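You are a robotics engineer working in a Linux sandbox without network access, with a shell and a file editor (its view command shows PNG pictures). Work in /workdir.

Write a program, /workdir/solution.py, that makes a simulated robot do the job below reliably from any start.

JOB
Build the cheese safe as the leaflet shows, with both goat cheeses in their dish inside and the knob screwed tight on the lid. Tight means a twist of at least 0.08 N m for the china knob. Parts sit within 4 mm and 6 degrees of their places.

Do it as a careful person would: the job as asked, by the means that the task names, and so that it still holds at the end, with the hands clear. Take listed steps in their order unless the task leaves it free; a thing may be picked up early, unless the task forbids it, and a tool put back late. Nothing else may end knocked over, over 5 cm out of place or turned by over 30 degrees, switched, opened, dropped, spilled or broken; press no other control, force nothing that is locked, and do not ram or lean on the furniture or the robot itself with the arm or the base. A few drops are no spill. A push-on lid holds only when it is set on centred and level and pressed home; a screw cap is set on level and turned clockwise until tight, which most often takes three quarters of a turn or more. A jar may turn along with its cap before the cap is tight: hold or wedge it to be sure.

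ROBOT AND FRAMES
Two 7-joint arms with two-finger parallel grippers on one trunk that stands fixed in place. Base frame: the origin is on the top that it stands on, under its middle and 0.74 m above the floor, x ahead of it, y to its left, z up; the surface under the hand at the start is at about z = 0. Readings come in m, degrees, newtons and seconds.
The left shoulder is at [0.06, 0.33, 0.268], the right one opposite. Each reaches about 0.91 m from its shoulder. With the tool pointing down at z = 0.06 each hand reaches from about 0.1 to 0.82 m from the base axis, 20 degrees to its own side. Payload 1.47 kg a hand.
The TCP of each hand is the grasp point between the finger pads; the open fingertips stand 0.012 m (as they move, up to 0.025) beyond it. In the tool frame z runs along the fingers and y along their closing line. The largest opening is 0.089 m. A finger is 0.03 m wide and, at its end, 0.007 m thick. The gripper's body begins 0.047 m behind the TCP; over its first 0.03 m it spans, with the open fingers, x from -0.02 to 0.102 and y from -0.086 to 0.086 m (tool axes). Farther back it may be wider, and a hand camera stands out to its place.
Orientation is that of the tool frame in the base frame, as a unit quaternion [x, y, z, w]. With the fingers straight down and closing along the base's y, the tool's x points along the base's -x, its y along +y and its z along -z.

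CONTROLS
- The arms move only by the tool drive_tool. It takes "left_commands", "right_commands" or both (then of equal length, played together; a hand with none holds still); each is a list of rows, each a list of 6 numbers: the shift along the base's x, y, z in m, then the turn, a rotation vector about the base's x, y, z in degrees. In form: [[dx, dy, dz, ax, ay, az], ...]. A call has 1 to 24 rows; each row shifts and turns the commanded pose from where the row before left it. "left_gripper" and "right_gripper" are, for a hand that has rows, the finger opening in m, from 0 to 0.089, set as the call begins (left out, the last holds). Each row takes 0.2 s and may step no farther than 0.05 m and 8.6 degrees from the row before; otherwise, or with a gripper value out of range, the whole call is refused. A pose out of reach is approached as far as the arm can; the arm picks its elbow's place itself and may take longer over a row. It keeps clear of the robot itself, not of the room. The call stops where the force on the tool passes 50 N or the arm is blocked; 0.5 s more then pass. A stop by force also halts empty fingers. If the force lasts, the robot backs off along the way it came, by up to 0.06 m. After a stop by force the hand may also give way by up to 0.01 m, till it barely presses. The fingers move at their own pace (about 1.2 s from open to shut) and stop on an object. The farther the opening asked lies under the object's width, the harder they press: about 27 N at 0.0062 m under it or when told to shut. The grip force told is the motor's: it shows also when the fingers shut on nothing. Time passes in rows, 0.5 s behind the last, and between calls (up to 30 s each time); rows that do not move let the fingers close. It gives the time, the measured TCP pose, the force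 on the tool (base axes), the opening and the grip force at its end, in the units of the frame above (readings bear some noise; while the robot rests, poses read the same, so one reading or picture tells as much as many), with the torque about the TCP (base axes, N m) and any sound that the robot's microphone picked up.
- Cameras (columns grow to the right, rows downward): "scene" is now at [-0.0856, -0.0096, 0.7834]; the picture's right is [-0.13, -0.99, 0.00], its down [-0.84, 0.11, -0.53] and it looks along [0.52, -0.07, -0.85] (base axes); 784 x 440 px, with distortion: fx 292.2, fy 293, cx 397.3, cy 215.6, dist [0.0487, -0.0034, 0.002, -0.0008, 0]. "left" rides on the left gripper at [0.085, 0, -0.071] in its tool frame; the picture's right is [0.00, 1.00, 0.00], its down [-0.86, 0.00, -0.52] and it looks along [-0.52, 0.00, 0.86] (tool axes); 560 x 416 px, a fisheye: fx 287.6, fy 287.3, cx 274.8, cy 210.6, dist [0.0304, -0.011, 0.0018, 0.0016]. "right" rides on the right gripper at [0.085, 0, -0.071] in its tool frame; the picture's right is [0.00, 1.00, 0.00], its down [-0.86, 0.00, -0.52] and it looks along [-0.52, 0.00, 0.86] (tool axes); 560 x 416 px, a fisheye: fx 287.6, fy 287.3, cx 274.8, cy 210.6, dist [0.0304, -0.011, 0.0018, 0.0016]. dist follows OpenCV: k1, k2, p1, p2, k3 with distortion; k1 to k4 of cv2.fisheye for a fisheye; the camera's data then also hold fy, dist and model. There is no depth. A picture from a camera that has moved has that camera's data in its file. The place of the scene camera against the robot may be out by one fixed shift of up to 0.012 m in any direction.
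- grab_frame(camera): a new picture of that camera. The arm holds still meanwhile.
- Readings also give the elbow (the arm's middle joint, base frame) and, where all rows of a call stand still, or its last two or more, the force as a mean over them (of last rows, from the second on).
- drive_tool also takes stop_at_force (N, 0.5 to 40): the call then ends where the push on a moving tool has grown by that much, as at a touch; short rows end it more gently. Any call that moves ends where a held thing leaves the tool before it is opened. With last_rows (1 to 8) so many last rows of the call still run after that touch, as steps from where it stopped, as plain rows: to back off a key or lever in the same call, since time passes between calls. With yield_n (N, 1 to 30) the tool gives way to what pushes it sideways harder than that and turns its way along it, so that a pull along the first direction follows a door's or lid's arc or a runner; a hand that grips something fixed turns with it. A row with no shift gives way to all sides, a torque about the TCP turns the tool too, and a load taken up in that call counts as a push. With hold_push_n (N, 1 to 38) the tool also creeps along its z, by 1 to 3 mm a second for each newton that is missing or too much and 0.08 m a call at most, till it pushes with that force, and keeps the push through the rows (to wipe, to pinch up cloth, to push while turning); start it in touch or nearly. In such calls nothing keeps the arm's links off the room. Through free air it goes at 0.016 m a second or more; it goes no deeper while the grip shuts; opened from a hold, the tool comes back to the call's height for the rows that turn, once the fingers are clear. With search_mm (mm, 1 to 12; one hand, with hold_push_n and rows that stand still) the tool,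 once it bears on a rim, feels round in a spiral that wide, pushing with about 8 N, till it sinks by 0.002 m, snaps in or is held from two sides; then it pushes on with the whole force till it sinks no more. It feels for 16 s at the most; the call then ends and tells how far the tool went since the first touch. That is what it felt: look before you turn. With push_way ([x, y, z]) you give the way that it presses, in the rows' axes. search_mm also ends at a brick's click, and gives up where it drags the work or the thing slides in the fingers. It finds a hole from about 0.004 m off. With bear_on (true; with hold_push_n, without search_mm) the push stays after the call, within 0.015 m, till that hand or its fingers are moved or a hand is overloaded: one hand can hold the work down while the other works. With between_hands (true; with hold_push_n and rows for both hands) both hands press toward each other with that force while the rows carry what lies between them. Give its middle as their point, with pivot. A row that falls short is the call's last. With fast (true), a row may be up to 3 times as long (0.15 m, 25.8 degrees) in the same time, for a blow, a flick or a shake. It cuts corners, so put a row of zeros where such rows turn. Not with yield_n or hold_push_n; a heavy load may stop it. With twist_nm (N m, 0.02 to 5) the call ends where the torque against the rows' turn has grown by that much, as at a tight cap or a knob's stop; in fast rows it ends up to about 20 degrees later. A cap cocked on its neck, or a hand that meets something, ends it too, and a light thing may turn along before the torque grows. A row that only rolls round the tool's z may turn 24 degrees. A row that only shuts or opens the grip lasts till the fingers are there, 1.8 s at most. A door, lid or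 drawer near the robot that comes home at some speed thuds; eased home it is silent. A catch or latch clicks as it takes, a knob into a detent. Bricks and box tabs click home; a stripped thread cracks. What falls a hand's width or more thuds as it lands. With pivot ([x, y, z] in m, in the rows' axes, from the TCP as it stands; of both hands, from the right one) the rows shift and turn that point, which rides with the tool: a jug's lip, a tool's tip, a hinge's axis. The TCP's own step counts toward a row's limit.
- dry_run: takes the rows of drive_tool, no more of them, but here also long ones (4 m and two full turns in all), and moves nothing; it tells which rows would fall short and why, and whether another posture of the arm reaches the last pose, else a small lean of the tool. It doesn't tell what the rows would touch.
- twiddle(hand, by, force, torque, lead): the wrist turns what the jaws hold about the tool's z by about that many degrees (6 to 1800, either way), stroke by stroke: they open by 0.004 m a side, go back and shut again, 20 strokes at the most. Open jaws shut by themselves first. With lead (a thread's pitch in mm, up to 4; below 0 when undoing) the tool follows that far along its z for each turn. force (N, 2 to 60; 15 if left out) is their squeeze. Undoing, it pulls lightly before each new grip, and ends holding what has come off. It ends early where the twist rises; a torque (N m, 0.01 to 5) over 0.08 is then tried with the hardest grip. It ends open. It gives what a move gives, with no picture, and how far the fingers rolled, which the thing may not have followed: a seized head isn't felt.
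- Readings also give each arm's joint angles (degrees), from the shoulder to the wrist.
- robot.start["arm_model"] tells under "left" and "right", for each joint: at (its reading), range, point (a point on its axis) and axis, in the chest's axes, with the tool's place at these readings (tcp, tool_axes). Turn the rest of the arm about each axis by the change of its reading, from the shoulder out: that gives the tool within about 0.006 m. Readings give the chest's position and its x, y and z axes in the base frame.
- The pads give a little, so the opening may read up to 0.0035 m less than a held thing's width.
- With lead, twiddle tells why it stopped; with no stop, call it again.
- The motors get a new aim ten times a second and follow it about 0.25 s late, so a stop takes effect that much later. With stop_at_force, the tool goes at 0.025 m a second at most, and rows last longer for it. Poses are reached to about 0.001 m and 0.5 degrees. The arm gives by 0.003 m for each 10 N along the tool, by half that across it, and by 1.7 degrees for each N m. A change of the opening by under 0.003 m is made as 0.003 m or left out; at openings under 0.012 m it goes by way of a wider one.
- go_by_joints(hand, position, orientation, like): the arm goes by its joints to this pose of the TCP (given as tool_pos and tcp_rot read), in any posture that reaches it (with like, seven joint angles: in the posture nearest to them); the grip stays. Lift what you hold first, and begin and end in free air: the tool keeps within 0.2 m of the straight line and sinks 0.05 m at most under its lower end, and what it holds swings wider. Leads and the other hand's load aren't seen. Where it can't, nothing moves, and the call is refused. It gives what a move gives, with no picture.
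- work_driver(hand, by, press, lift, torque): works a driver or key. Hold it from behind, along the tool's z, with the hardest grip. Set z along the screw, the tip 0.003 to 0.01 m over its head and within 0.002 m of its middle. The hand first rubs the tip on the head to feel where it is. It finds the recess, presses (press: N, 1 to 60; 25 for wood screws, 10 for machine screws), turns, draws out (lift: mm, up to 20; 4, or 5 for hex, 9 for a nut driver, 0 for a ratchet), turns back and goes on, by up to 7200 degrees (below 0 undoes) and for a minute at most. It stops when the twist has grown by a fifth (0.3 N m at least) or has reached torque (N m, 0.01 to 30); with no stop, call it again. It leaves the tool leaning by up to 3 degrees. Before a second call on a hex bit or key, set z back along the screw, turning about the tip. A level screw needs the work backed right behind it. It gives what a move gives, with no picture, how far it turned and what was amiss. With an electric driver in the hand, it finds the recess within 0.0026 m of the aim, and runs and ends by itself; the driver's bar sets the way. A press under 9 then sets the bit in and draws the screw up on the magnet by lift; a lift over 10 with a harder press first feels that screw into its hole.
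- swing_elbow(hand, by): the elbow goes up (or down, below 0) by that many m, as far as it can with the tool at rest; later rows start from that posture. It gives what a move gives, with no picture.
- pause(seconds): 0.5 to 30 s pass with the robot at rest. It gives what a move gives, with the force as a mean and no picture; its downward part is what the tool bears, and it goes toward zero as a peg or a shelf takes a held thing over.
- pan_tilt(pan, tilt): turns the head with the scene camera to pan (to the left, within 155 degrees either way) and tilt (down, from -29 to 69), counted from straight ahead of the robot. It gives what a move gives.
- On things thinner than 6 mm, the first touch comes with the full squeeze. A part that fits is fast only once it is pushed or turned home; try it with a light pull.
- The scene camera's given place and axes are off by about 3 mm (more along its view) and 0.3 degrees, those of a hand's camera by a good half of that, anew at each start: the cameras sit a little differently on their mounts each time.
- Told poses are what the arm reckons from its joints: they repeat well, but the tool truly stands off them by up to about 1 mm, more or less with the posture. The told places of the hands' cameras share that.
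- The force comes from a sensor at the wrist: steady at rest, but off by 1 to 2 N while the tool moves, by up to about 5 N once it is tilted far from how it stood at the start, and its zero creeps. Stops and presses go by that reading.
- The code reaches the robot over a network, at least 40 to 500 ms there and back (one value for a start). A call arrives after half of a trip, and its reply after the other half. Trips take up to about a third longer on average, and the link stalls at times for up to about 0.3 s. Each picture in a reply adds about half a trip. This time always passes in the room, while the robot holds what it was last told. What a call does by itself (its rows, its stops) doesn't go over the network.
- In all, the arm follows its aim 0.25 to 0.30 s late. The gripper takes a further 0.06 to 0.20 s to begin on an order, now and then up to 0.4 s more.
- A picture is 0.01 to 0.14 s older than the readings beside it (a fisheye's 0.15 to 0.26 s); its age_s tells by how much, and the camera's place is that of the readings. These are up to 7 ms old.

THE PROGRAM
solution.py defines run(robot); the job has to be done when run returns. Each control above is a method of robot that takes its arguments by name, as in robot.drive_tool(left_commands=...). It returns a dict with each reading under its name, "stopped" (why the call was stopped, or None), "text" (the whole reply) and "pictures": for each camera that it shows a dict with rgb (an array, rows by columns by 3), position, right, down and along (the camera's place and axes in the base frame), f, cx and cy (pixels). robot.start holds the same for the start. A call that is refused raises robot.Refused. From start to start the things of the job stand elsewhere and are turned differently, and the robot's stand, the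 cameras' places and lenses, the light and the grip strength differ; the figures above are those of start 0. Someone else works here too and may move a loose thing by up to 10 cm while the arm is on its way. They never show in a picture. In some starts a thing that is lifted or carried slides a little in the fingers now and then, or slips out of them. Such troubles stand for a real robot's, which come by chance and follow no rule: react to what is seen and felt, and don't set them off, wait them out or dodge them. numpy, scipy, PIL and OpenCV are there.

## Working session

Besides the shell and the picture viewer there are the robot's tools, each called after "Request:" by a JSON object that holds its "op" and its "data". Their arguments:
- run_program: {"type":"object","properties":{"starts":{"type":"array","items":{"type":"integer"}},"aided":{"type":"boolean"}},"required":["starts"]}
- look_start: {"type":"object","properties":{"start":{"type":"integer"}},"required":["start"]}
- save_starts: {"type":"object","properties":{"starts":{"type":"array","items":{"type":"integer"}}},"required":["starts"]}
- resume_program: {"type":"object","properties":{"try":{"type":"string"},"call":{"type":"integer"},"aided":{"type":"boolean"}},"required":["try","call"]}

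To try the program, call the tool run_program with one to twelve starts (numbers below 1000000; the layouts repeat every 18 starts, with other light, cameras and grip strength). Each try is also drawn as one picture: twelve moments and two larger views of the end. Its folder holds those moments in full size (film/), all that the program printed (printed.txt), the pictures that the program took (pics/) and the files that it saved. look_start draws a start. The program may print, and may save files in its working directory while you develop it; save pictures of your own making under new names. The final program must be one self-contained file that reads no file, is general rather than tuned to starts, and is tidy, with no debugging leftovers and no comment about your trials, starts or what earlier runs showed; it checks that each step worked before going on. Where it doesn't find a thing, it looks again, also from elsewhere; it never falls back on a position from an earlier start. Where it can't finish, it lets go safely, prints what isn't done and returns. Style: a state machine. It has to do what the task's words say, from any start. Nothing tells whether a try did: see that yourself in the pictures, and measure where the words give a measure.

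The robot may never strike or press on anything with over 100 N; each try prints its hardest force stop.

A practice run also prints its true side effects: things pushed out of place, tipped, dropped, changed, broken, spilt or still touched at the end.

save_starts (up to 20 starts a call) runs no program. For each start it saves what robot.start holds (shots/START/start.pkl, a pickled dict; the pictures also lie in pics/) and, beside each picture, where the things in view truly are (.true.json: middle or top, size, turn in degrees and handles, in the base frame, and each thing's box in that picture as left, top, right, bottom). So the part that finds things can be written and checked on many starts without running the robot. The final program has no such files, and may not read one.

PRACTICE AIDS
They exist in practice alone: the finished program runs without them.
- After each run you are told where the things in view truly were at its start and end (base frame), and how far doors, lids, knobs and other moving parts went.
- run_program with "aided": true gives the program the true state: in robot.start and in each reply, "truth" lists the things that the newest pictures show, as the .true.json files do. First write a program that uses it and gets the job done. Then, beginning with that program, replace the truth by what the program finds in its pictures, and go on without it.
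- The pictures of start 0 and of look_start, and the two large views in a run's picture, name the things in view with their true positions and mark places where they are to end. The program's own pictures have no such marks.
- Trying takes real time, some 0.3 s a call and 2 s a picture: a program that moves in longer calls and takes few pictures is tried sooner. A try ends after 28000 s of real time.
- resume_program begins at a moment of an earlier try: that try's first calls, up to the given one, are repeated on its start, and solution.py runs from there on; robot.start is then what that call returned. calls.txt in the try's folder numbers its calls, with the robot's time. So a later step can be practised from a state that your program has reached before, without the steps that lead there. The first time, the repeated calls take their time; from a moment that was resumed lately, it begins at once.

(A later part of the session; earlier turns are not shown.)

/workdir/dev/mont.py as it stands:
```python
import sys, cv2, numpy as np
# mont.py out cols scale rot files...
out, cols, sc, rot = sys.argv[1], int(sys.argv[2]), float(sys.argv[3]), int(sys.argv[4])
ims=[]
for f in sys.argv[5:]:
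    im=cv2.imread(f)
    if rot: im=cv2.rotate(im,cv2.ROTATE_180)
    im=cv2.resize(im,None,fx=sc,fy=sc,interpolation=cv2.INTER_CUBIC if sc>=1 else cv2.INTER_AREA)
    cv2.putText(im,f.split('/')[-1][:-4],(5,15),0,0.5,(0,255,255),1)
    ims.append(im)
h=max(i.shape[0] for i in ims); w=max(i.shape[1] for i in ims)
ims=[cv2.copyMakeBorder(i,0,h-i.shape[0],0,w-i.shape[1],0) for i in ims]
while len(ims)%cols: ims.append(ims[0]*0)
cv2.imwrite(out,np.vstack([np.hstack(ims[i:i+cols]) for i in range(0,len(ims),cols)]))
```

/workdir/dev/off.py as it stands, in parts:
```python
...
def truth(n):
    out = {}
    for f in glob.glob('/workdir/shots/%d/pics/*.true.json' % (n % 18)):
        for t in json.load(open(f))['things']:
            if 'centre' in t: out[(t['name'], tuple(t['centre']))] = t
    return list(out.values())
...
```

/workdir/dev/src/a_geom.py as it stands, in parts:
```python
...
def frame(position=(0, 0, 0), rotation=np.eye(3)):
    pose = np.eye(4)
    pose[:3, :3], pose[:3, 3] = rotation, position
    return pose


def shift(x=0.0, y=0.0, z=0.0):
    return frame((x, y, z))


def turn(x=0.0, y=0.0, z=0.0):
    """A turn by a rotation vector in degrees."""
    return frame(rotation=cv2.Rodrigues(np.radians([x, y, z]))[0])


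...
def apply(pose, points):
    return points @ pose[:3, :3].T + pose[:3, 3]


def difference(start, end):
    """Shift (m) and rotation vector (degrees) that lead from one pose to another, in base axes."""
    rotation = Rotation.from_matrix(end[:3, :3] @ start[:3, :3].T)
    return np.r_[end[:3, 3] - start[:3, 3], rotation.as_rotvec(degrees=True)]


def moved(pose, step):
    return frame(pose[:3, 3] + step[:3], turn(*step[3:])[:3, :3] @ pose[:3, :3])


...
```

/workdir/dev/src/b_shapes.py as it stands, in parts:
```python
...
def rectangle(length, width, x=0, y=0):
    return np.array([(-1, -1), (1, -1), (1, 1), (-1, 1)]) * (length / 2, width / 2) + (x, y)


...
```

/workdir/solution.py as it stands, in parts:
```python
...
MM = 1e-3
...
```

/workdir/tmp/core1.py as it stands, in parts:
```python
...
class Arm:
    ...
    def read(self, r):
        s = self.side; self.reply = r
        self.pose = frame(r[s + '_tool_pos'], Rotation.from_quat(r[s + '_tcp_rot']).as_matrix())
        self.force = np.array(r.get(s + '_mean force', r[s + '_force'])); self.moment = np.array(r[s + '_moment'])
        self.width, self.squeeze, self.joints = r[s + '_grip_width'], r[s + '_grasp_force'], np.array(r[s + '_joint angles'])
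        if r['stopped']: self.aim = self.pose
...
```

```bash
cd /workdir && cat tmp/t.py && echo ------- && cat tmp/e5.py | head -120; ls runs
```

```text
exec(open('dev/off.py').read())
def res(sh, pose, pics):
    m = []
    for p in pics:
        pts, px, n, w = trace(p, sh, pose, (), 2); m += list((((p.project(apply(pose, pts)) - px) * n).sum(1))[w > .5])
    m = np.array(m); return np.mean(np.minimum(m * m, 1)) ** .5
cases = [('runs/011_start0/pics/025_right.png', .06, (0.328, -0.451, .01)), ('runs/011_start0/pics/049_right.png', .06, (0.268, -0.519, .01)), ('runs/013_start3/pics/004_right.png', .06, (0.302, -0.242, .01))]
pics = [(loadpic(f, w), shift(*p)) for f, w, p in cases]
def cheese(r, c, b, h=34):
    a = np.radians([0, 30, 60, 90]); up = [(r - b - c + c * np.cos(t), h - c + c * np.sin(t)) for t in a]
    return Round([up + [(r, h / 2)] + [(x, h - z) for x, z in up]], [box((0, 0, 17), (44, 44, 34))])
for r in (21.5, 22):
  for c in (3, 4, 5, 6, 8):
    for b in (0, 0.7):
        sh = cheese(r, c, b); o = []
        for p, T in pics:
            T2, _ = fit(sh, T, [p], (3, 3, 3, .1, .1, 0)); o.append((round(res(sh, T2, [p]), 2), round(T2[2, 3] * 1000, 1)))
        print(r, c, b, [(float(a), float(b)) for a, b in o])
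sh = cheese(22, 5, 0); ims = []
def crop(p, sh, T, k=6, s=50):
    c = p.project(apply(T, np.array([[0, 0, .015]])))[0]; im = overlay(p, [(sh, T)], k); x, y = (c * k).astype(int); return im[y - s * k:y + s * k, x - s * k:x + s * k]
for p, T in pics[1:]: ims.append(crop(p, sh, fit(sh, T, [p], (3, 3, 3, .1, .1, 0))[0]))
KN = Round([[(9.7, 13.5), (15, 18), (15, 28), (14, 30), (12, 31)], [(9.7, 0), (9.7, 13.5)]], [box((0, 0, 15.5), (30, 30, 31))])
p = loadpic('runs/013_start3/pics/050_right.png', .05); T = fit(KN, shift(.171, -.083, 0), [p], (3, 3, 3, .1, .1, 0))[0]; print(T[:3, 3] * 1000, res(KN, T, [p])); ims.append(crop(p, KN, T))
cv2.imwrite('tmp/a.png', np.hstack(ims))
cv2.imwrite('tmp/b.png', np.hstack([overlay(pics[0][0], [], 1), overlay(loadpic('runs/011_start0/pics/123_left.png', .02), [], 1), overlay(loadpic('runs/010_start19/pics/008_right.png'), [], 1)]))
a, b = cv2.imread('tmp/a.png'), cv2.imread('tmp/b.png'); cv2.imwrite('tmp/a.png', np.vstack([a[:, :1680], b]))
-------
class Round(Shape):
    def __init__(self, *pieces):
        a = np.arange(60) * 2 * np.pi / 60
        self.clouds = [np.vstack([np.c_[r * np.cos(a), r * np.sin(a), z + 0 * a] for r, z in piece]) * MM for piece in pieces]
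    def outline(self, pose, pic):
        pts, tan, front = [], [], None
        for cloud in self.clouds:
            px = pic.project(apply(pose, cloud)).astype(np.float32)
            hull = cv2.convexHull(px, returnPoints=False)[:, 0]
            ring = cloud[np.r_[hull, hull[0]]]
            s = np.r_[0, np.cumsum(np.linalg.norm(np.diff(ring, axis=0), axis=1))]
            at = np.linspace(0, s[-1], 60, endpoint=False)
            p = np.stack([np.interp(at, s, c) for c in ring.T], 1); t = unit(np.roll(p, -1, 0) - np.roll(p, 1, 0))
            if front is not None:
                keep = [cv2.pointPolygonTest(front, (float(u), float(v)), True) < -1 for u, v in pic.project(apply(pose, p))]
                p, t = p[keep], t[keep]
            front = px[hull]; pts.append(p); tan.append(t)
        return np.vstack(pts), np.vstack(tan)
KNOB = Round([(9.7, 13.5), (15, 18), (15, 28), (14, 30), (12, 31)], [(9.7, 0), (9.7, 13.5)])
class Fake:
    def __init__(s, r): s.r = r; s.start = dict(r.pause(seconds=0.5)); s.start['pictures'] = {k: r.grab_frame(camera=k)['pictures'][k] for k in ('left', 'right')}
    def __getattr__(s, k): return getattr(s.r, k)
def run(robot):
    np.set_printoptions(suppress=True, linewidth=200)
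    robot = Fake(robot)
    L, R = Arm(robot, 'left'), Arm(robot, 'right')
    L.line(shift(y=0.2, z=0.1) @ L.aim)
    L.jump(shift(0.22, 0.72, 0.35) @ turn(z=248) @ DOWN, like=[-68, 0, 0, 100, 0, 80, 0])
    lid = upright(0.469, -0.244, 0.038, -92); G = shift(z=0.037) @ DOWN
    travel(R, shift(z=0.03) @ lid @ G, 0.15, rest=4)
    for it in range(3):
        pic = R.look()
        held, q = fit(KNOB, R.pose @ inverse(G), [pic], (3, 3, 2, .3, .3, .01), tag='held'); G = inverse(held) @ R.pose
        lid, q = fit(LID, lid, [pic], (3, 3, 3, .2, .2, 1), tag='lid'); draw(pic, 'knob%d.png' % it)
        d = difference(lid, held); print('held-goal', (d[:3] * 1000).round(2), d[3:].round(2))
        settle(R, shift(z=0.017) @ lid @ G)
    down(R, 12, 4, 0.001); R.look()
    for i in range(3):
        r = robot.twiddle(hand='right', by=720, force=15, torque=0.12, lead=1.0); R.read(r); R.aim = R.pose; R.show('tw')
        print({k: v for k, v in r.items() if not k.startswith(('left', 'right', 'chest', 'head', 'truth', 'text'))})
        print([t for t in robot.grab_frame(camera='right')['truth'] if 'knob' in t['name'] or 'safe lid' in t['name']])
        if 'twist' in r['text']: break
    R.line(shift(z=0.05) @ R.aim, rest=2); R.look()
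002_start1
003_start1
004_start1
005_start4
006_start2
007_start2
008_start2
009_start0
010_start19
010_start20
010_start21
010_start22
010_start23
010_start24
011_start0
012_start0
013_start3
014_start3
015_start25
015_start26
015_start27
015_start28
015_start29
015_start30
015_start31
015_start32
015_start33
015_start34
015_start35
015_start36
```

View /workdir/start0/pics/000_scene.png

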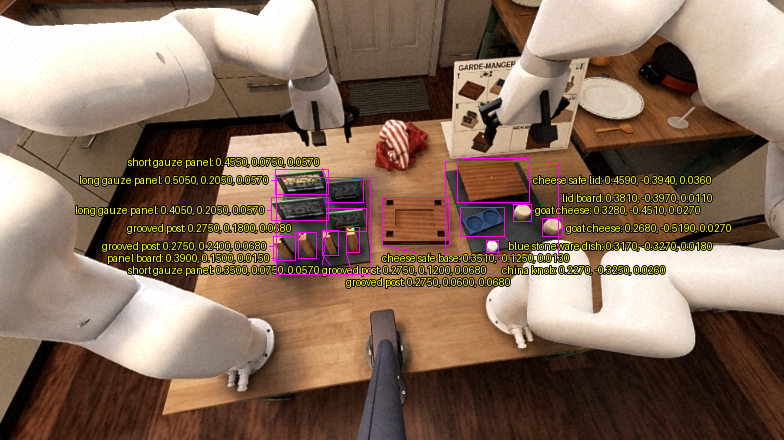

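```bash
cd /workdir && cat > tmp/t.py <<'E'
exec(open('dev/off.py').read())
print(json.dumps(truth(1)[:30])[:2500])
for n in range(18):
    out=[]
    for t in sorted(truth(n), key=lambda t:t['name']):
        nm={'cheese safe base':'B','cheese safe lid':'L','blue stoneware dish':'D','goat cheese':'C','china knob':'K','grooved post':'P','long gauze panel':'LP','short gauze panel':'SP','lid board':'lb','panel board':'pb'}.get(t['name'])
        if nm is None: continue
        c=t['centre']; 
        out.append('%s(%d,%d,%s%s)'%(nm,c[0]*1000,c[1]*1000,t.get('turn',t.get('yaw')), (' t%s'%t['tilt']) if t.get('tilt') else ''))
    print(n,' '.join(out))
E
python tmp/t.py
```

```text
[{"name": "cheese safe base", "centre": [0.359, -0.045, 0.013], "size": [0.196, 0.156, 0.026], "yaw": -8.0, "tilt": 0, "foot_top_z": [0.0, 0.026], "box": [92, 25, 226, 184]}, {"name": "grooved post", "centre": [0.225, 0.335, 0.068], "size": [0.02, 0.02, 0.115], "yaw": -88.0, "tilt": 0, "foot_top_z": [0.01, 0.125], "box": [423, -8, 506, 50]}, {"name": "grooved post", "centre": [0.227, 0.275, 0.068], "size": [0.02, 0.02, 0.115], "yaw": 2.0, "tilt": 0, "foot_top_z": [0.01, 0.125], "box": [386, -13, 461, 38]}, {"name": "grooved post", "centre": [0.229, 0.215, 0.068], "size": [0.02, 0.02, 0.115], "yaw": -88.0, "tilt": 0, "foot_top_z": [0.01, 0.125], "box": [344, -17, 404, 27]}, {"name": "grooved post", "centre": [0.231, 0.155, 0.068], "size": [0.02, 0.02, 0.115], "yaw": 2.0, "tilt": 0, "foot_top_z": [0.01, 0.125], "box": [299, -18, 338, 20]}, {"name": "long gauze panel", "centre": [0.456, 0.308, 0.057], "size": [0.138, 0.006, 0.095], "yaw": -88.0, "tilt": 0, "foot_top_z": [0.01, 0.105], "box": [358, 167, 468, 205]}, {"name": "long gauze panel", "centre": [0.356, 0.305, 0.057], "size": [0.138, 0.006, 0.095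], "yaw": -88.0, "tilt": 0, "foot_top_z": [0.01, 0.105], "box": [363, 101, 486, 137]}, {"name": "short gauze panel", "centre": [0.41, 0.177, 0.057], "size": [0.098, 0.006, 0.095], "yaw": -88.0, "tilt": 0, "foot_top_z": [0.01, 0.105], "box": [285, 138, 373, 170]}, {"name": "short gauze panel", "centre": [0.305, 0.173, 0.057], "size": [0.098, 0.006, 0.095], "yaw": -88.0, "tilt": 0, "foot_top_z": [0.01, 0.105], "box": [283, 62, 382, 79]}, {"name": "blue stoneware dish", "centre": [0.239, -0.226, 0.018], "size": [0.116, 0.056, 0.016], "yaw": -23.0, "tilt": 0, "foot_top_z": [0.01, 0.026], "box": [18, -4, 85, 100]}, {"name": "goat cheese", "centre": [0.256, -0.382, 0.027], "size": [0.044, 0.044, 0.034], "yaw": -73.0, "tilt": 0, "foot_top_z": [0.01, 0.044], "box": [-27, 61, 8, 102]}, {"name": "goat cheese", "centre": [0.164, -0.382, 0.021], "size": [0.044, 0.044, 0.034], "yaw": -14.0, "tilt": 18, "foot_top_z": [-0.003, 0.045], "box": [-35, 5, 9, 59]}, {"name": "cheese safe lid", "centre": [0.418, -0.31, 0.036], "size": [0.188, 0.148, 0.028], "yaw": -90.0, "tilt": 0, "foot_top_z": [0.022, 0.05], "box": [-15, 110, 89, 204]}, {"name": "china knob", "centre": [0.074, -0.163, 0.016], "size": [0.03, 0.03, 0.031], "yaw": 126.0, "tilt": 0, "foot_top_z": [0.0, 0.031], "box": [55, -83, 102, -42]}, {"name": "lid board", "centre": [0.34, -0.31, 0.011], "size": [0.26, 0.31, 0.022]
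0 D(317,-327,-75.0) B(351,-125,-97.0) L(459,-394,-88.0) K(227,-325,65.0) C(328,-451,-88.0) C(268,-519,-15.0) P(275,240,-90.0) P(275,180,0.0) P(275,120,-90.0) P(275,60,0.0) lb(381,-397,-88.0) LP(505,205,-90.0) LP(405,205,-90.0) pb(390,150,-90.0) SP(455,75,-90.0) SP(350,75,-90.0)
1 D(239,-226,-23.0) B(359,-45,-8.0) L(418,-310,-90.0) K(74,-163,126.0) C(256,-382,-73.0) C(164,-382,-14.0 t18) P(225,335,-88.0) P(227,275,2.0) P(229,215,-88.0) P(231,155,2.0) lb(340,-310,-90.0) LP(456,308,-88.0) LP(356,305,-88.0) SP(410,177,-88.0) SP(305,173,-88.0)
2 D(332,-198,-90.0) B(391,2,0.0) L(468,-260,-90.0) K(133,-191,114.0) C(346,-303,127.0) C(242,-380,88.0) P(275,390,-90.0) P(275,330,0.0) P(275,270,-90.0) P(275,210,0.0) LP(505,355,-90.0) LP(405,355,-90.0) pb(390,300,-90.0) SP(455,225,-90.0) SP(350,225,-90.0)
3 D(321,-147,-14.0) B(379,34,35.0) L(470,-244,-92.0) K(171,-83,-132.0) C(302,-242,63.0) C(171,-267,36.0) P(275,440,-90.0) P(275,380,0.0) P(275,320,-90.0) P(275,260,0.0) lb(392,-242,-92.0) LP(505,405,-90.0) LP(405,405,-90.0) SP(455,275,-90.0) SP(350,275,-90.0)
4 D(194,-263,158.0) B(278,-79,-158.0) L(368,-360,-90.0) K(83,-210,2.0) C(236,-386,46.0) C(98,-437,81.0) P(175,290,-90.0) P(175,230,0.0) P(175,170,-90.0) P(175,110,0.0) LP(405,255,-90.0) LP(305,255,-90.0) pb(290,200,-90.0) SP(355,125,-90.0) SP(250,125,-90.0)
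5 D(325,-154,101.0) B(363,30,-89.0) L(468,-260,-90.0) K(150,-265,177.0) C(380,-402,63.0 t26) C(281,-327,-12.0) P(273,397,-90.0) P(274,337,0.0) P(274,277,-90.0) P(274,217,0.0) lb(390,-260,-90.0) LP(503,363,-90.0) LP(403,362,-90.0) pb(389,307,-90.0) SP(454,232,-90.0) SP(349,232,-90.0)
6 D(299,-299,-88.0) B(246,-68,-85.0) L(436,-357,-88.0) K(209,-273,-126.0) C(306,-481,-60.0) C(151,-457,-69.0) P(227,290,-90.0) P(228,230,0.0) P(228,170,-90.0) P(228,110,0.0) LP(457,256,-90.0) LP(357,256,-90.0) pb(343,201,-90.0) SP(408,126,-90.0) SP(303,126,-90.0)
7 D(273,-244,-88.0) B(242,-24,146.0) L(411,-302,-88.0) K(96,-234,25.0) C(289,-393,30.0) C(156,-408,-36.0) P(225,340,-90.0) P(225,280,0.0) P(225,220,-90.0) P(225,160,0.0) lb(333,-304,-88.0) LP(455,305,-90.0) LP(355,305,-90.0) pb(340,250,-90.0) SP(405,175,-90.0) SP(300,175,-90.0)
8 D(294,-193,-113.0) B(309,20,80.0) L(472,-254,-87.0) K(164,-195,-157.0) C(346,-403,-121.0 t26) C(179,-333,63.0) P(275,390,-90.0) P(275,330,0.0) P(275,270,-90.0) P(275,210,0.0) lb(394,-258,-87.0) LP(505,355,-90.0) LP(405,355,-90.0) pb(390,300,-90.0) SP(455,225,-90.0) SP(350,225,-90.0)
9 D(232,-298,-90.0) B(255,-81,57.0) L(368,-360,-90.0) K(65,-212,-157.0) C(235,-412,-90.0) C(168,-455,-90.0) P(175,290,-90.0) P(175,230,0.0) P(175,170,-90.0) P(175,110,0.0) lb(290,-360,-90.0) LP(405,255,-90.0) LP(305,255,-90.0) SP(355,125,-90.0) SP(250,125,-90.0)
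10 D(323,-299,-89.0) B(449,-95,103.0) L(460,-360,-89.0) K(247,-182,-22.0 t180) C(328,-413,-89.0) C(270,-396,-90.0) P(275,290,-90.0) P(275,230,0.0) P(275,170,-90.0) P(275,110,0.0) lb(382,-361,-89.0) LP(505,255,-90.0) LP(405,255,-90.0) pb(390,200,-90.0) SP(455,125,-90.0) SP(350,125,-90.0)
11 D(285,-134,177.0) B(398,7,175.0) L(468,-260,-90.0) K(177,-212,-6.0) C(358,-313,179.0) C(239,-345,39.0) P(275,390,-90.0) P(275,330,0.0) P(275,270,-90.0) P(275,210,0.0) lb(390,-260,-90.0) LP(505,355,-90.0) LP(405,355,-90.0) SP(455,225,-90.0) SP(350,225,-90.0)
12 D(255,-297,-10.0) B(318,-18,-162.0) L(417,-300,-89.0) K(72,-220,53.0) C(301,-468,6.0 t102) C(175,-413,111.0 t30) P(227,331,-88.0) P(230,271,2.0) P(232,211,-88.0) P(235,151,2.0) lb(339,-301,-89.0) LP(458,306,-88.0) LP(359,302,-88.0) pb(346,246,-88.0) SP(414,174,-88.0) SP(309,170,-88.0)
13 D(292,-263,102.0) B(360,17,-179.0) L(468,-310,-90.0) K(194,-166,95.0) C(348,-399,-169.0) C(218,-423,-7.0 t20) P(275,340,-90.0) P(275,280,0.0) P(275,220,-90.0) P(275,160,0.0) lb(390,-310,-90.0) LP(505,305,-90.0) LP(405,305,-90.0) pb(390,250,-90.0) SP(455,175,-90.0) SP(350,175,-90.0)
14 D(281,-199,-90.0) B(286,14,-25.0) L(417,-260,-90.0) K(101,-113,49.0) C(301,-370,28.0) C(191,-341,-79.0) P(225,390,-90.0) P(225,330,0.0) P(225,270,-90.0) P(225,210,0.0) lb(339,-260,-90.0) LP(455,355,-90.0) LP(355,355,-90.0) pb(340,300,-90.0) SP(405,225,-90.0) SP(300,225,-90.0)
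15 D(273,-250,-84.0) B(348,-34,-175.0) L(415,-298,-84.0) K(95,-247,25.0) C(304,-406,-164.0) C(225,-412,-84.0) P(222,337,-87.0) P(225,277,3.0) P(229,217,-87.0) P(232,157,3.0) lb(337,-305,-84.0) LP(453,316,-87.0) LP(353,310,-87.0) pb(342,254,-87.0) SP(411,183,-87.0) SP(306,177,-87.0)
16 D(294,-292,-90.0) B(318,-66,-91.0) L(430,-355,-90.0) K(121,-218,-101.0) C(297,-406,-90.0) C(200,-467,85.0) P(228,291,-89.0) P(230,231,1.0) P(231,171,-89.0) P(232,111,1.0) lb(352,-354,-90.0) LP(459,261,-89.0) LP(359,259,-89.0) pb(345,204,-89.0) SP(412,130,-89.0) SP(307,128,-89.0)
17 D(350,-296,88.0) B(375,-84,-106.0) L(468,-360,-90.0) K(199,-306,177.0) C(352,-473,95.0) C(190,-450,-60.0) P(275,290,-90.0) P(275,230,0.0) P(275,170,-90.0) P(275,110,0.0) lb(390,-360,-90.0) LP(505,255,-90.0) LP(405,255,-90.0) pb(390,200,-90.0) SP(455,125,-90.0) SP(350,125,-90.0)
```

```bash
cd /workdir && ls runs/015_start30/pics/*.png && python dev/mont.py tmp/a.png 3 1 1 $(ls runs/015_start30/pics/*.png | grep -v scene | grep -v /000_)
```

```text
runs/015_start30/pics/000_left.png
runs/015_start30/pics/000_right.png
runs/015_start30/pics/000_scene.png
runs/015_start30/pics/005_right.png
runs/015_start30/pics/008_right.png
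runs/015_start30/pics/012_right.png
runs/015_start30/pics/017_left.png
runs/015_start30/pics/021_left.png
runs/015_start30/pics/024_left.png
runs/015_start30/pics/027_scene.png
```

View /workdir/tmp/a.png

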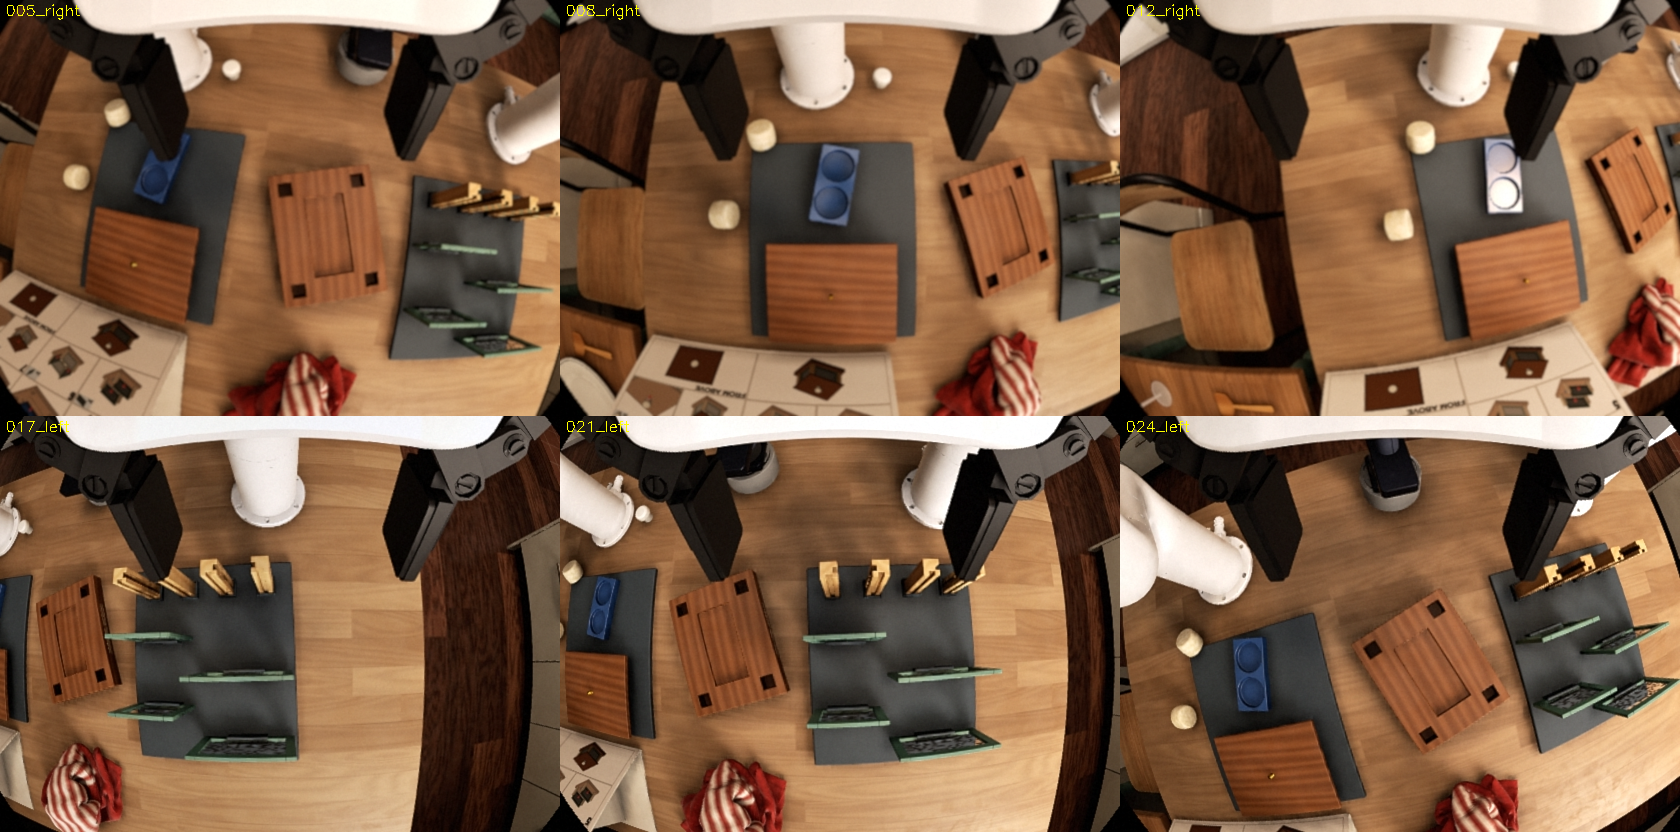

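```bash
cd /workdir && for d in 002_start1 003_start1 004_start1; do echo == $d; head -c 2500 runs/$d/printed.txt; done; sed -n 1,40p runs/004_start1/solution.py
```

```text
== 002_start1
== 003_start1
[{'name': 'cheese safe base', 'centre': [0.359, -0.045, 0.013], 'size': [0.196, 0.156, 0.026], 'yaw': -8.0, 'tilt': 0, 'foot_top_z': [0.0, 0.026]}, {'name': 'grooved post', 'centre': [0.225, 0.335, 0.068], 'size': [0.02, 0.02, 0.115], 'yaw': -88.0, 'tilt': 0, 'foot_top_z': [0.01, 0.125]}, {'name': 'grooved post', 'centre': [0.227, 0.275, 0.068], 'size': [0.02, 0.02, 0.115], 'yaw': 2.0, 'tilt': 0, 'foot_top_z': [0.01, 0.125]}, {'name': 'grooved post', 'centre': [0.229, 0.215, 0.068], 'size': [0.02, 0.02, 0.115], 'yaw': -88.0, 'tilt': 0, 'foot_top_z': [0.01, 0.125]}, {'name': 'grooved post', 'centre': [0.231, 0.155, 0.068], 'size': [0.02, 0.02, 0.115], 'yaw': 2.0, 'tilt': 0, 'foot_top_z': [0.01, 0.125]}, {'name': 'long gauze panel', 'centre': [0.456, 0.308, 0.057], 'size': [0.138, 0.006, 0.095], 'yaw': -88.0, 'tilt': 0, 'foot_top_z': [0.01, 0.105]}, {'name': 'long gauze panel', 'centre': [0.356, 0.305, 0.057], 'size': [0.138, 0.006, 0.095], 'yaw': -88.0, 'tilt': 0, 'foot_top_z': [0.01, 0.105]}, {'name': 'short gauze panel', 'centre': [0.41, 0.177, 0.057], 'size': [0.098, 0.006, 0.095], 'yaw': -88.0, 'tilt': 0, 'foot_top_z': [0.01, 0.105]}, {'name': 'short gauze panel', 'centre': [0.305, 0.173, 0.057], 'size': [0.098, 0.006, 0.095], 'yaw': -88.0, 'tilt': 0, 'foot_top_z': [0.01, 0.105]}, {'name': 'blue stoneware dish', 'centre': [0.239, -0.226, 0.018], 'size': [0.116, 0.056, 0.016], 'yaw': -23.0, 'tilt': 0, 'foot_top_z': [0.01, 0.026]}, {'name': 'goat cheese', 'centre': [0.256, -0.382, 0.027], 'size': [0.044, 0.044, 0.034], 'yaw': -73.0, 'tilt': 0, 'foot_top_z': [0.01, 0.044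]}, {'name': 'goat cheese', 'centre': [0.164, -0.382, 0.021], 'size': [0.044, 0.044, 0.034], 'yaw': -14.0, 'tilt': 18, 'foot_top_z': [-0.003, 0.045]}, {'name': 'cheese safe lid', 'centre': [0.418, -0.31, 0.036], 'size': [0.188, 0.148, 0.028], 'yaw': -90.0, 'tilt': 0, 'foot_top_z': [0.022, 0.05]}, {'name': 'china knob', 'centre': [0.074, -0.163, 0.016], 'size': [0.03, 0.03, 0.031], 'yaw': 126.0, 'tilt': 0, 'foot_top_z': [0.0, 0.031]}, {'name': 'lid board', 'centre': [0.34, -0.31, 0.011], 'size': [0.26, 0.31, 0.022], 'yaw': -90.0, 'tilt': 0, 'foot_top_z': [0.0, 0.022]}, {'name': 'cheese safe leaflet', 'centre': [0.627, -0.409, 0.133], 'size': [0.42, 0.193, 0.265], 'yaw': -89.0, 'tilt': 0, 'foot_top_z': [0.0, 0.265]}]
right at [ 0.4289 -0.4089  0.268 ] err [ 0.   0.1 -0.5] [-0.06 -0.13  0.22] F [0.2, 0.0, -0.1] w 0.0887 J [57.7, -79.8, -51.8, 150.2, -68.6, 73.6, -144.6] t 1.5
time: 1.5
left_to== 004_start1
right at [ 0.2995 -0.4499  0.3502] err [-0.5  0.1  0.2] [ 0.11 -0.23 -0.11] F [-0.2, -0.1, -0.1] w 0.0887 J [62.2, -73.2, -37.2, 126.5, -40.2, 115.9, -150.5] t 1.9
left at [0.2609 0.3053 0.1701] err [-1.1  0.3 -0.2] [0. 0. 0.] F [0.1, -0.2, 0.0] w 0.0887 J [48.7, -28.8, -41.7, 147.2, -10.6, 86.3, -160.4] t 4.2
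left at [0.2624 0.1839 0.1706] err [ 0.4 -1.1  0.3] [ 0.11  0.   -0.03] F [0.0, 0.0, -0.2] w 0.0887 J [59.9, -18.2, -33.9, 142.5, 4.8, 80.3, -152.1] t 6.3
left at [0.199  0.2462 0.1973] err [ 0.7  1.2 -0. ] [-0.23  0.    0.11] F [0.1, -0.1, -0.2] w 0.0887 J [48.1, -74.0, -13.2, 168.6, -12.6, 85.0, -134.4] t 8.4
left at [0.2263 0.2747 0.1496] err [-0.7 -0.3 -0.4] [ 0.11  0.23 -0.11] F [0.0, -0.2, -0.3] w 0.0887 J [41.3, -71.0, -23.6, 174.3, -22.8, 76.6, -141.2] t 10.0
left at [0.3572 0.245  0.2037] err [1.4 0.  0.7] [ 0.34 -0.11  0.11] F [-0.2, -0.2, 0.0] w 0.0887 J [52.5, -36.6, -32.4, 148.6, -21.0, 65.0, -145.3] t 12.2
left at [0.4353 0.2447 0.2055] err [-0.7 -0.3  0.2] [-0.14 -0.36 -0.08] F [0.0, 0.0, 0.0] w 0.0887 J [25.5, 10.6, -17.1, 107.5, 7.2, 92.8, -174.0] t 14.5
left at [0.305  0.1737 0.1495] err [ 0.   0.7 -0.5] [-0.23  0.11  0.23] F [-0.2, -0.2, 0.1] w 0.0887 J [33.9, -30.2, -1.4, 158.5, -0.7, 51.7, -146.7] t 16.4
left at [0.3049 0.1732 0.1508] err [-0.1  0.2  0.8] [-0.08  0.08 -0.06] F [-0.1, -0.3, -0.3] w 0.0887 J [120.8, -100.3, -61.6, 150.2, -69.8, 112.7, -175.5] t 20.7
left at [0.3001 0.4492 0.2989] err [ 0.1 -0.8 -1.1] [ 0.11  0.23 -0.23] F [-0.1, -0.1, -0.1] w 0.0887 J [79.1, -93.0, -37.2, 132.5, -50.4, 128.7, -135.7] t 25.1
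right at [ 0.3942 -0.0451  0.1809] err [-0.8 -0.1 -0.4] [-0.3   0.11  0.2 ] F [-0.7, -0.1, 0.5] w 0.0887 J [154.9, -40.3, -107.9, 101.8, -14.9, 87.5, -126.6] t 28.3
right at [ 0.3953 -0.0454  0.0809] err [ 0.3 -0.4 -0.4] [ 0.27  0.11 -0.31] F [-0.6, -0.3, 0.3] w 0.0887 J [158.9, -47.2, -116.5, 107.6, -21.0, 75.2, -127.0] t 30.1
right at [ 0.3503 -0.0454  0.1088] err [-0.6 -0.4 -0.3] [-0.23 -0.46 -0.11] F [-0.1, 0.1, 0.1] w 0.0887 J [131.9, -18.3, -86.9, 138.8, -26.9, 45.4, -115.1] t 32.0
right at [ 0.308  -0.0797  0.0663] err [0.2 0.3 0. ] [0.23 0.   0.23] F [0.1, -0.2, 0.2] w 0.0887 J [121.5, -19.1, -80.1, 151.1, -32.3, 36.6, -111.3] t 33.7
right at [ 0.2752 -0.2257  0.0718] err [0.2 0.3 0.5] [ 0.44  0.11 -0.12] F [-0.2, 0.4, 0.2] w 0.0887 J [102.6, -38.1, -87.2, 148.0, -25.9, 69.2, -136.6] t 35.7
right at [ 0.2465 -0.2263  0.0837] err [ 0.  -0.3  0.3] [-0.34  0.   -0.11] F [-0.7, 0.1, 0.2] w 0.0887 J [66.8, -5import numpy as np, cv2, time, pickle
from scipy.spatial.transform import Rotation as Rot

DOWN = np.diag([-1.0, 1.0, -1.0])
def rz(d): return Rot.from_euler('z', d, degrees=True).as_matrix()
def ry(d): return Rot.from_euler('y', d, degrees=True).as_matrix()
def rx(d): return Rot.from_euler('x', d, degrees=True).as_matrix()
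CAM = np.array([0.085, 0, -0.071]); ALONG = np.array([-0.517, 0, 0.856])

class Bot:
    def __init__(s, robot):
        s.r = robot; s.last = robot.start; s.n = 0
    def pose(s, h):
        return np.array(s.last[h + '_tool_pos']), Rot.from_quat(s.last[h + '_tcp_rot']).as_matrix()
    def rows(s, p0, R0, p1, R1, step=0.04, ang=8.0):
        d = np.array(p1) - p0; rv = Rot.from_matrix(R1 @ R0.T).as_rotvec(degrees=True)
        n = max(1, int(np.ceil(max(np.linalg.norm(d) / step, np.linalg.norm(rv) / ang))))
        return [list(d / n) + list(rv / n)] * n
    def go(s, h, p, R=None, grip=None, step=0.04, ang=8.0, **kw):
        p0, R0 = s.pose(h)
        if R is None: R = R0
        rows = s.rows(p0, R0, p, R, step, ang)
        while rows:
            a = {h + '_commands': [[float(x) for x in r] for r in rows[:24]]}
            if grip is not None: a[h + '_gripper'] = grip
            s.last = s.r.drive_tool(**a, **kw); rows = rows[24:]
            if s.last['stopped']: print('stopped', s.last['stopped']); break
        q, Rq = s.pose(h)
        print(h, 'at', q.round(4), 'err', ((q - p) * 1000).round(1), Rot.from_matrix(Rq @ R.T).as_rotvec(degrees=True).round(2), 'F', s.last[h + '_force'], 'w', s.last[h+'_grip_width'], 'J', s.last[h + '_joint angles'], 't', s.last['time'])
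        return s.last
    def view(s, h, target, dist, R):
        a = R @ ALONG
        return s.go(h, np.array(target) - a * dist - R @ CAM, R)
    def snap(s, cam):
        r = s.r.grab_frame(camera=cam)
        return r
def run(robot):
    b = Bot(robot)
    V = ry(31.1) @ DOWN   # camera straight down
    b.go('right', [0.3, -0.45, 0.35], DOWN)head: cannot open 'runs/002_start1/printed.txt' for reading: No such file or directory
```

```bash
cd /workdir && cat > tmp/e6.py <<'E'
def run(robot):
    np.set_printoptions(suppress=True, linewidth=200)
    def pose(r): return frame(r['left_tool_pos'], Rotation.from_quat(r['left_tcp_rot']).as_matrix())
    aim = pose(robot.start)
    def go(row, n=1, rest=3):
        nonlocal aim
        for _ in range(n): aim = moved(aim, np.array(row, float))
        r = robot.drive_tool(left_commands=[list(map(float, row))] * n + [[0.0] * 6] * rest)
        d = difference(aim, pose(r)); return np.r_[d[:3] * 1000, d[3:]].round(2), r
    print(go([-0.02, 0, -0.01, 0, 0, 0], 4)[0])
    print('y steps .25')
    for i in range(12): e, r = go([0, .00025, 0, 0, 0, 0]); print(e, r['left_joint angles'])
    print('yaw steps .15')
    for i in range(10): e, r = go([0, 0, 0, 0, 0, .15]); print(e, r['left_joint angles'])
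    print('z steps 2')
    for i in range(10): e, r = go([0, 0, -.002, 0, 0, 0]); print(e)
    print('there and back 5')
    for i in range(4):
        go([0, 0, .005, 0, 0, 0]); e, r = go([0, 0, -.005, 0, 0, 0]); print(e)
    for i in range(3):
        go([0.005, 0, 0, 0, 0, 0]); e, r = go([-.005, 0, 0, 0, 0, 0]); print(e)
    for i in range(3):
        go([0, 0.005, 0, 0, 0, 2]); e, r = go([0, -.005, 0, 0, 0, -2]); print(e)
    print('rest')
    for i in range(3): print(go([0] * 6)[0])
    print(r['text'])
E
cat dev/src/a_geom.py tmp/e6.py > solution.py
```

```text
(no output)
```

Request:
{"op": "run_program", "data": {"starts": [0]}}

```text
start 0: the program ran to its end; ended at 87 s after 56 calls; force stops 0; side effects: none; picture: runs/016_start0/film.png
truly, at the start (base frame, m): cheese safe base middle [0.351, -0.125, 0.013], turned -97.0 degrees; grooved post middle [0.275, 0.24, 0.068], turned -90.0 degrees; grooved post middle [0.275, 0.18, 0.068], turned 0.0 degrees; grooved post middle [0.275, 0.12, 0.068], turned -90.0 degrees; grooved post middle [0.275, 0.06, 0.068], turned 0.0 degrees; long gauze panel middle [0.505, 0.205, 0.057], turned -90.0 degrees; long gauze panel middle [0.405, 0.205, 0.057], turned -90.0 degrees; short gauze panel middle [0.455, 0.075, 0.057], turned -90.0 degrees; short gauze panel middle [0.35, 0.075, 0.057], turned -90.0 degrees; blue stoneware dish middle [0.317, -0.327, 0.018], turned -75.0 degrees; goat cheese middle [0.328, -0.451, 0.027], turned -88.0 degrees; goat cheese middle [0.268, -0.519, 0.027], turned -15.0 degrees; cheese safe lid middle [0.459, -0.394, 0.036], turned -88.0 degrees; china knob middle [0.227, -0.325, 0.026], turned 65.0 degrees; panel board middle [0.39, 0.15, 0.015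], turned -90.0 degrees; lid board middle [0.381, -0.397, 0.011], turned -88.0 degrees
truly, at the end (base frame, m): cheese safe base middle [0.351, -0.125, 0.013], turned -97.0 degrees; grooved post middle [0.275, 0.24, 0.068], turned -90.0 degrees; grooved post middle [0.275, 0.18, 0.068], turned 0.0 degrees; grooved post middle [0.275, 0.12, 0.068], turned -90.0 degrees; grooved post middle [0.275, 0.06, 0.068], turned 0.0 degrees; long gauze panel middle [0.505, 0.205, 0.057], turned -90.0 degrees; long gauze panel middle [0.405, 0.205, 0.057], turned -90.0 degrees; short gauze panel middle [0.455, 0.075, 0.057], turned -90.0 degrees; short gauze panel middle [0.35, 0.075, 0.057], turned -90.0 degrees; blue stoneware dish middle [0.317, -0.327, 0.018], turned -75.0 degrees; goat cheese middle [0.328, -0.451, 0.027], turned -88.0 degrees; goat cheese middle [0.268, -0.519, 0.027], turned -15.0 degrees; cheese safe lid middle [0.459, -0.394, 0.036], turned -88.0 degrees; china knob middle [0.227, -0.325, 0.026], turned 65.0 degrees; panel board middle [0.39, 0.15, 0.015], turned -90.0 degrees; lid board middle [0.381, -0.397, 0.011], turned -88.0 degrees
   0.27] [30.9, -14.3, 6.0, 130.4, 1.6, 64.0, -143.6]
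[-0.6   0.    0.5   0.   -0.    0.12] [30.9, -14.3, 6.0, 130.4, 1.6, 64.0, -143.6]
[-0.6   0.    0.5   0.   -0.   -0.03] [30.9, -14.3, 6.0, 130.4, 1.6, 64.0, -143.6]
[-0.6   0.    0.5   0.   -0.   -0.18] [30.9, -14.3, 6.0, 130.4, 1.6, 64.0, -143.6]
[-0.6   0.    0.5   0.   -0.    0.13] [30.8, -14.3, 6.0, 130.4, 1.6, 64.0, -143.1]
[-0.6   0.    0.5   0.   -0.   -0.02] [30.8, -14.3, 6.0, 130.4, 1.6, 64.0, -143.1]
[-0.6   0.    0.5   0.   -0.   -0.17] [30.8, -14.3, 6.0, 130.4, 1.6, 64.0, -143.1]
[-0.5  -1.    0.2   0.   -0.    0.14] [30.8, -14.2, 6.2, 130.3, 1.7, 63.9, -142.5]
[-0.5  -1.    0.3   0.   -0.   -0.01] [30.8, -14.2, 6.2, 130.3, 1.7, 63.9, -142.5]
z steps 2
[-0.8  -1.1   0.5   0.   -0.   -0.01]
[-0.4  -0.6   0.1   0.   -0.   -0.01]
[-0.5  -0.6   0.2   0.   -0.   -0.01]
[-0.6  -0.7  -0.1   0.   -0.   -0.01]
[-0.2  -0.7   0.    0.   -0.   -0.01]
[-0.4  -0.7  -0.1   0.   -0.   -0.01]
[-0.4  -1.    0.    0.   -0.   -0.01]
[-0.2  -0.8   0.1  -0.    0.11 -0.01]
[-0.2  -1.    0.    0.   -0.   -0.01]
[-0.3  -0.9   0.   -0.    0.11 -0.01]
there and back 5
[-0.7  -0.5   0.3   0.   -0.   -0.01]
[-0.2  -0.3   0.2   0.   -0.   -0.01]
[-0.2  -0.4   0.4  -0.    0.11 -0.01]
[-0.2  -0.4   0.   -0.    0.11 -0.01]
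[-0.2  -0.4   0.    0.   -0.   -0.01]
[ 0.2  -0.8  -0.2   0.   -0.   -0.01]
[-0.2  -0.8   0.9   0.   -0.   -0.01]
[-0.5  -0.3   0.2  -0.    0.11  0.1 ]
[-0.3  -0.3   0.3  -0.    0.11  0.22]
[-0.5  -0.4   0.   -0.    0.11  0.22]
rest
[-0.5  -0.4   0.   -0.    0.11  0.22]
[-0.5  -0.4   0.   -0.    0.11  0.22]
[-0.5  -0.4   0.   -0.    0.11  0.22]
time: 82.2
left_tool_pos: [0.375, 0.0894, 0.2164]
left_tcp_rot: [-0.014, 1.0, 0.001, -0.001]
left_force: [0.1, 0.2, -0.1]
left_mean force: [-0.03, 0.02, -0.17]
left_moment: [-0.03, 0.02, -0.01]
left_grip_width: 0.0888
left_grasp_force: 0.0
left_joint angles: [30.9, -13.2, 6.1, 132.7, 1.6, 60.5, -142.3]
left_elbow: [0.0432, 0.333, 0.565]
right_tool_pos: [0.3408, -0.3134, 0.344]
right_tcp_rot: [0.001, 1.0, -0.001, 0.0]
right_force: [0.0, 0.1, 0.1]
right_mean force: [0.08, 0.1, -0.02]
right_moment: [-0.01, 0.0, -0.01]
right_grip_width: 0.0888
right_grasp_force: 0.1
right_joint angles: [65.6, -54.1, -35.6, 129.0, -28.5, 98.2, -141.5]
right_elbow: [0.0001, -0.5359, 0.4739]
left joints allow a turn about the tool's z of: [30.0, -360.0]
chest position: [-0.0002, -0.0002, 0.2679]
chest axes: [[1.0, 0.0, 0.0], [0.0, 1.0, 0.0], [0.0, 0.0, 1.0]]
head pan, tilt: [-7.4, 58.2]
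```

```bash
cd /workdir && head -18 runs/016_start0/printed.txt
```

```text
[0.1 0.  0.6 0.  0.  0. ]
y steps .25
[ 0.1  -0.25  0.6   0.    0.    0.  ] [31.0, -13.9, 6.1, 129.9, 1.6, 64.0, -143.8]
[ 0.1 -0.5  0.6  0.   0.   0. ] [31.0, -13.9, 6.1, 129.9, 1.6, 64.0, -143.8]
[0.2  0.25 0.6  0.   0.   0.  ] [31.0, -14.0, 6.1, 130.0, 1.6, 64.0, -143.9]
[0.2 0.  0.6 0.  0.  0. ] [31.0, -14.0, 6.1, 130.0, 1.6, 64.0, -143.9]
[ 0.2  -0.25  0.6   0.    0.    0.  ] [31.0, -14.0, 6.0, 130.0, 1.6, 64.0, -143.9]
[ 0.2 -0.5  0.6  0.   0.   0. ] [31.0, -14.0, 6.1, 130.0, 1.6, 64.0, -143.9]
[ 0.2  -0.75  0.6   0.    0.    0.  ] [31.0, -14.0, 6.1, 130.0, 1.6, 64.0, -143.9]
[-0.6 -0.1  0.3  0.   0.   0. ] [31.0, -14.2, 6.0, 130.3, 1.6, 64.0, -144.0]
[-0.6  -0.35  0.3   0.    0.    0.  ] [31.0, -14.2, 6.0, 130.3, 1.6, 64.0, -144.0]
[-0.6 -0.6  0.3  0.   0.   0. ] [31.0, -14.2, 6.0, 130.3, 1.6, 64.0, -144.0]
[-0.6  -0.85  0.3   0.    0.    0.  ] [31.0, -14.2, 6.0, 130.3, 1.6, 64.0, -144.0]
[-0.6 -1.1  0.3  0.   0.   0. ] [31.0, -14.2, 6.0, 130.3, 1.6, 64.0, -144.0]
yaw steps .15
[-0.6  -1.1   0.3  -0.   -0.   -0.15] [31.0, -14.2, 6.0, 130.3, 1.6, 64.0, -144.0]
[-0.6   0.    0.5   0.   -0.    0.27] [30.9, -14.3, 6.0, 130.4, 1.6, 64.0, -143.6]
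[-0.6   0.    0.5   0.   -0.    0.12] [30.9, -14.3, 6.0, 130.4, 1.6, 64.0, -143.6]
```

```bash
cd /workdir && cat > tmp/t.py <<'E'
exec(open('dev/off.py').read())
names=set()
for n in range(18):
    T=truth(n); names|={t['name'] for t in T}
    b=[t for t in T if t['name']=='cheese safe base'][0]
    B=shift(*b['centre'])@turn(z=b['yaw']); far=apply(B,np.c_[rectangle(196,156)*MM,np.zeros(4)])[:,0].max()
    print(n,'base',b['centre'][:2],'far %.3f'%far,[(t['name'][-7:],t['centre'],t['size'],t['yaw']) for t in T if not any(k in t['name'] for k in ('safe base','safe lid','post','panel','dish','goat','knob','board'))])
print(names)
E
python tmp/t.py | cut -c1-330; grep -h -i -m3 "short" runs/*/printed.txt | cut -c1-600 | head -8
```

```text
0 base [0.351, -0.125] far 0.440 []
1 base [0.359, -0.045] far 0.467 [('leaflet', [0.627, -0.409, 0.133], [0.42, 0.193, 0.265], -89.0)]
[{'name': 'cheese safe base', 'centre': [0.359, -0.045, 0.013], 'size': [0.196, 0.156, 0.026], 'yaw': -8.0, 'tilt': 0, 'foot_top_z': [0.0, 0.026]}, {'name': 'grooved post', 'centre': [0.225, 0.335, 0.068], 'size': [0.02, 0.02, 0.115], 'yaw': -88.0, 'tilt': 0, 'foot_top_z': [0.01, 0.125]}, {'name': 'grooved post', 'centre': [0.227, 0.275, 0.068], 'size': [0.02, 0.02, 0.115], 'yaw': 2.0, 'tilt': 0, 'foot_top_z': [0.01, 0.125]}, {'name': 'grooved post', 'centre': [0.229, 0.215, 0.068], 'size': [0.02, 0.02, 0.115], 'yaw': -88.0, 'tilt': 0, 'foot_top_z': [0.01, 0.125]}, {'name': 'grooved post', 'ce
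{'stopped': None, 'text': 'left hand would fall short: row 1 (row 1: joint 2, 4 at its end (1 is at the shoulder); short by 0.005 m and 0.0 degrees; no clear posture reaches the last pose from here; it does with the tool turned by [-8.0, 13.0, 0.0] degrees about the base axes)', 'left hand would fall short': 'row 1 (row 1: joint 2, 4 at its end (1 is at the shoulder); short by 0.005 m and 0.0 degrees; no clear posture reaches the last pose from here; it does with the tool turned by [-8.0, 13.0, 0.0] degrees about the base axes)', 'pictures': {}}
{'stopped': None, 'text': 'left hand would fall short: row 2 (row 2: joint 2, 4 at its end (1 is at the shoulder); short by 0.004 m and 0.0 degrees; another posture of the arm reaches the last pose)', 'left hand would fall short': 'row 2 (row 2: joint 2, 4 at its end (1 is at the shoulder); short by 0.004 m and 0.0 degrees; another posture of the arm reaches the last pose)', 'pictures': {}}
{'stopped': None, 'text': 'left hand would fall short: row 2 (row 2: joint 2, 4 at its end (1 is at the shoulder); short by 0.005 m and 0.0 degrees; another posture of the arm reaches the last pose)', 'left hand would fall short': 'row 2 (row 2: joint 2, 4 at its end (1 is at the shoulder); short by 0.005 m and 0.0 degrees; another posture of the arm reaches the last pose)', 'pictures': {}}
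0.5267190933227539 {'stopped': None, 'text': 'left hand would fall short: row 1, 2 (row 1: the arm would meet the other arm; short by 0.17 m and 0.0 degrees; no clear posture reaches the last pose from here)', 'left hand would fall short': 'row 1, 2 (row 1: the arm would meet the other arm; short by 0.17 m and 0.0 degrees; no clear posture reaches the last pose from here)', 'truth': [{'name': 'cheese safe base', 'centre': [0.351, -0.125, 0.013], 'size': [0.196, 0.156, 0.026], 'yaw': -97.0, 'tilt': 0, 'foot_top_z': [0.0, 0.026]}, {'name': 'grooved post', 'centre': [0.275, 0.24, 0.068], 'size': 
0.7139286994934082 {'stopped': None, 'text': 'every row is in reach', 'every row is in reach': '', 'truth': [{'name': 'cheese safe base', 'centre': [0.351, -0.125, 0.013], 'size': [0.196, 0.156, 0.026], 'yaw': -97.0, 'tilt': 0, 'foot_top_z': [0.0, 0.026]}, {'name': 'grooved post', 'centre': [0.275, 0.24, 0.068], 'size': [0.02, 0.02, 0.115], 'yaw': -90.0, 'tilt': 0, 'foot_top_z': [0.01, 0.125]}, {'name': 'grooved post', 'centre': [0.275, 0.18, 0.068], 'size': [0.02, 0.02, 0.115], 'yaw': 0.0, 'tilt': 0, 'foot_top_z': [0.01, 0.125]}, {'name': 'grooved post', 'centre': [0.275, 0.12, 0.068], 'size'
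SHORT [ -0.02959385  -0.0193404   -0.09155898   2.40534733  -3.60583567 -34.49818941] [  17.4 -116.1  -59.9  181.4  -44.3   94.   148.1]
SHORT [-0.00049196  0.00305312 -0.00730267  0.40928075  0.33192746  0.26602301] [ 23.6  33.1  51.7  99.8 -29.1  61.2 -12.4]Traceback (most recent call last):
  File "/workdir/tmp/t.py", line 7, in <module>
    print(n,'base',b['centre'][:2],'far %.3f'%far,[(t['name'][-7:],t['centre'],t['size'],t['yaw']) for t in T if not any(k in t['name'] for k in ('safe base','safe lid','post','panel','dish','goat','knob','board'))])
                                                                               ~^^^^^^^^
KeyError: 'size'
```

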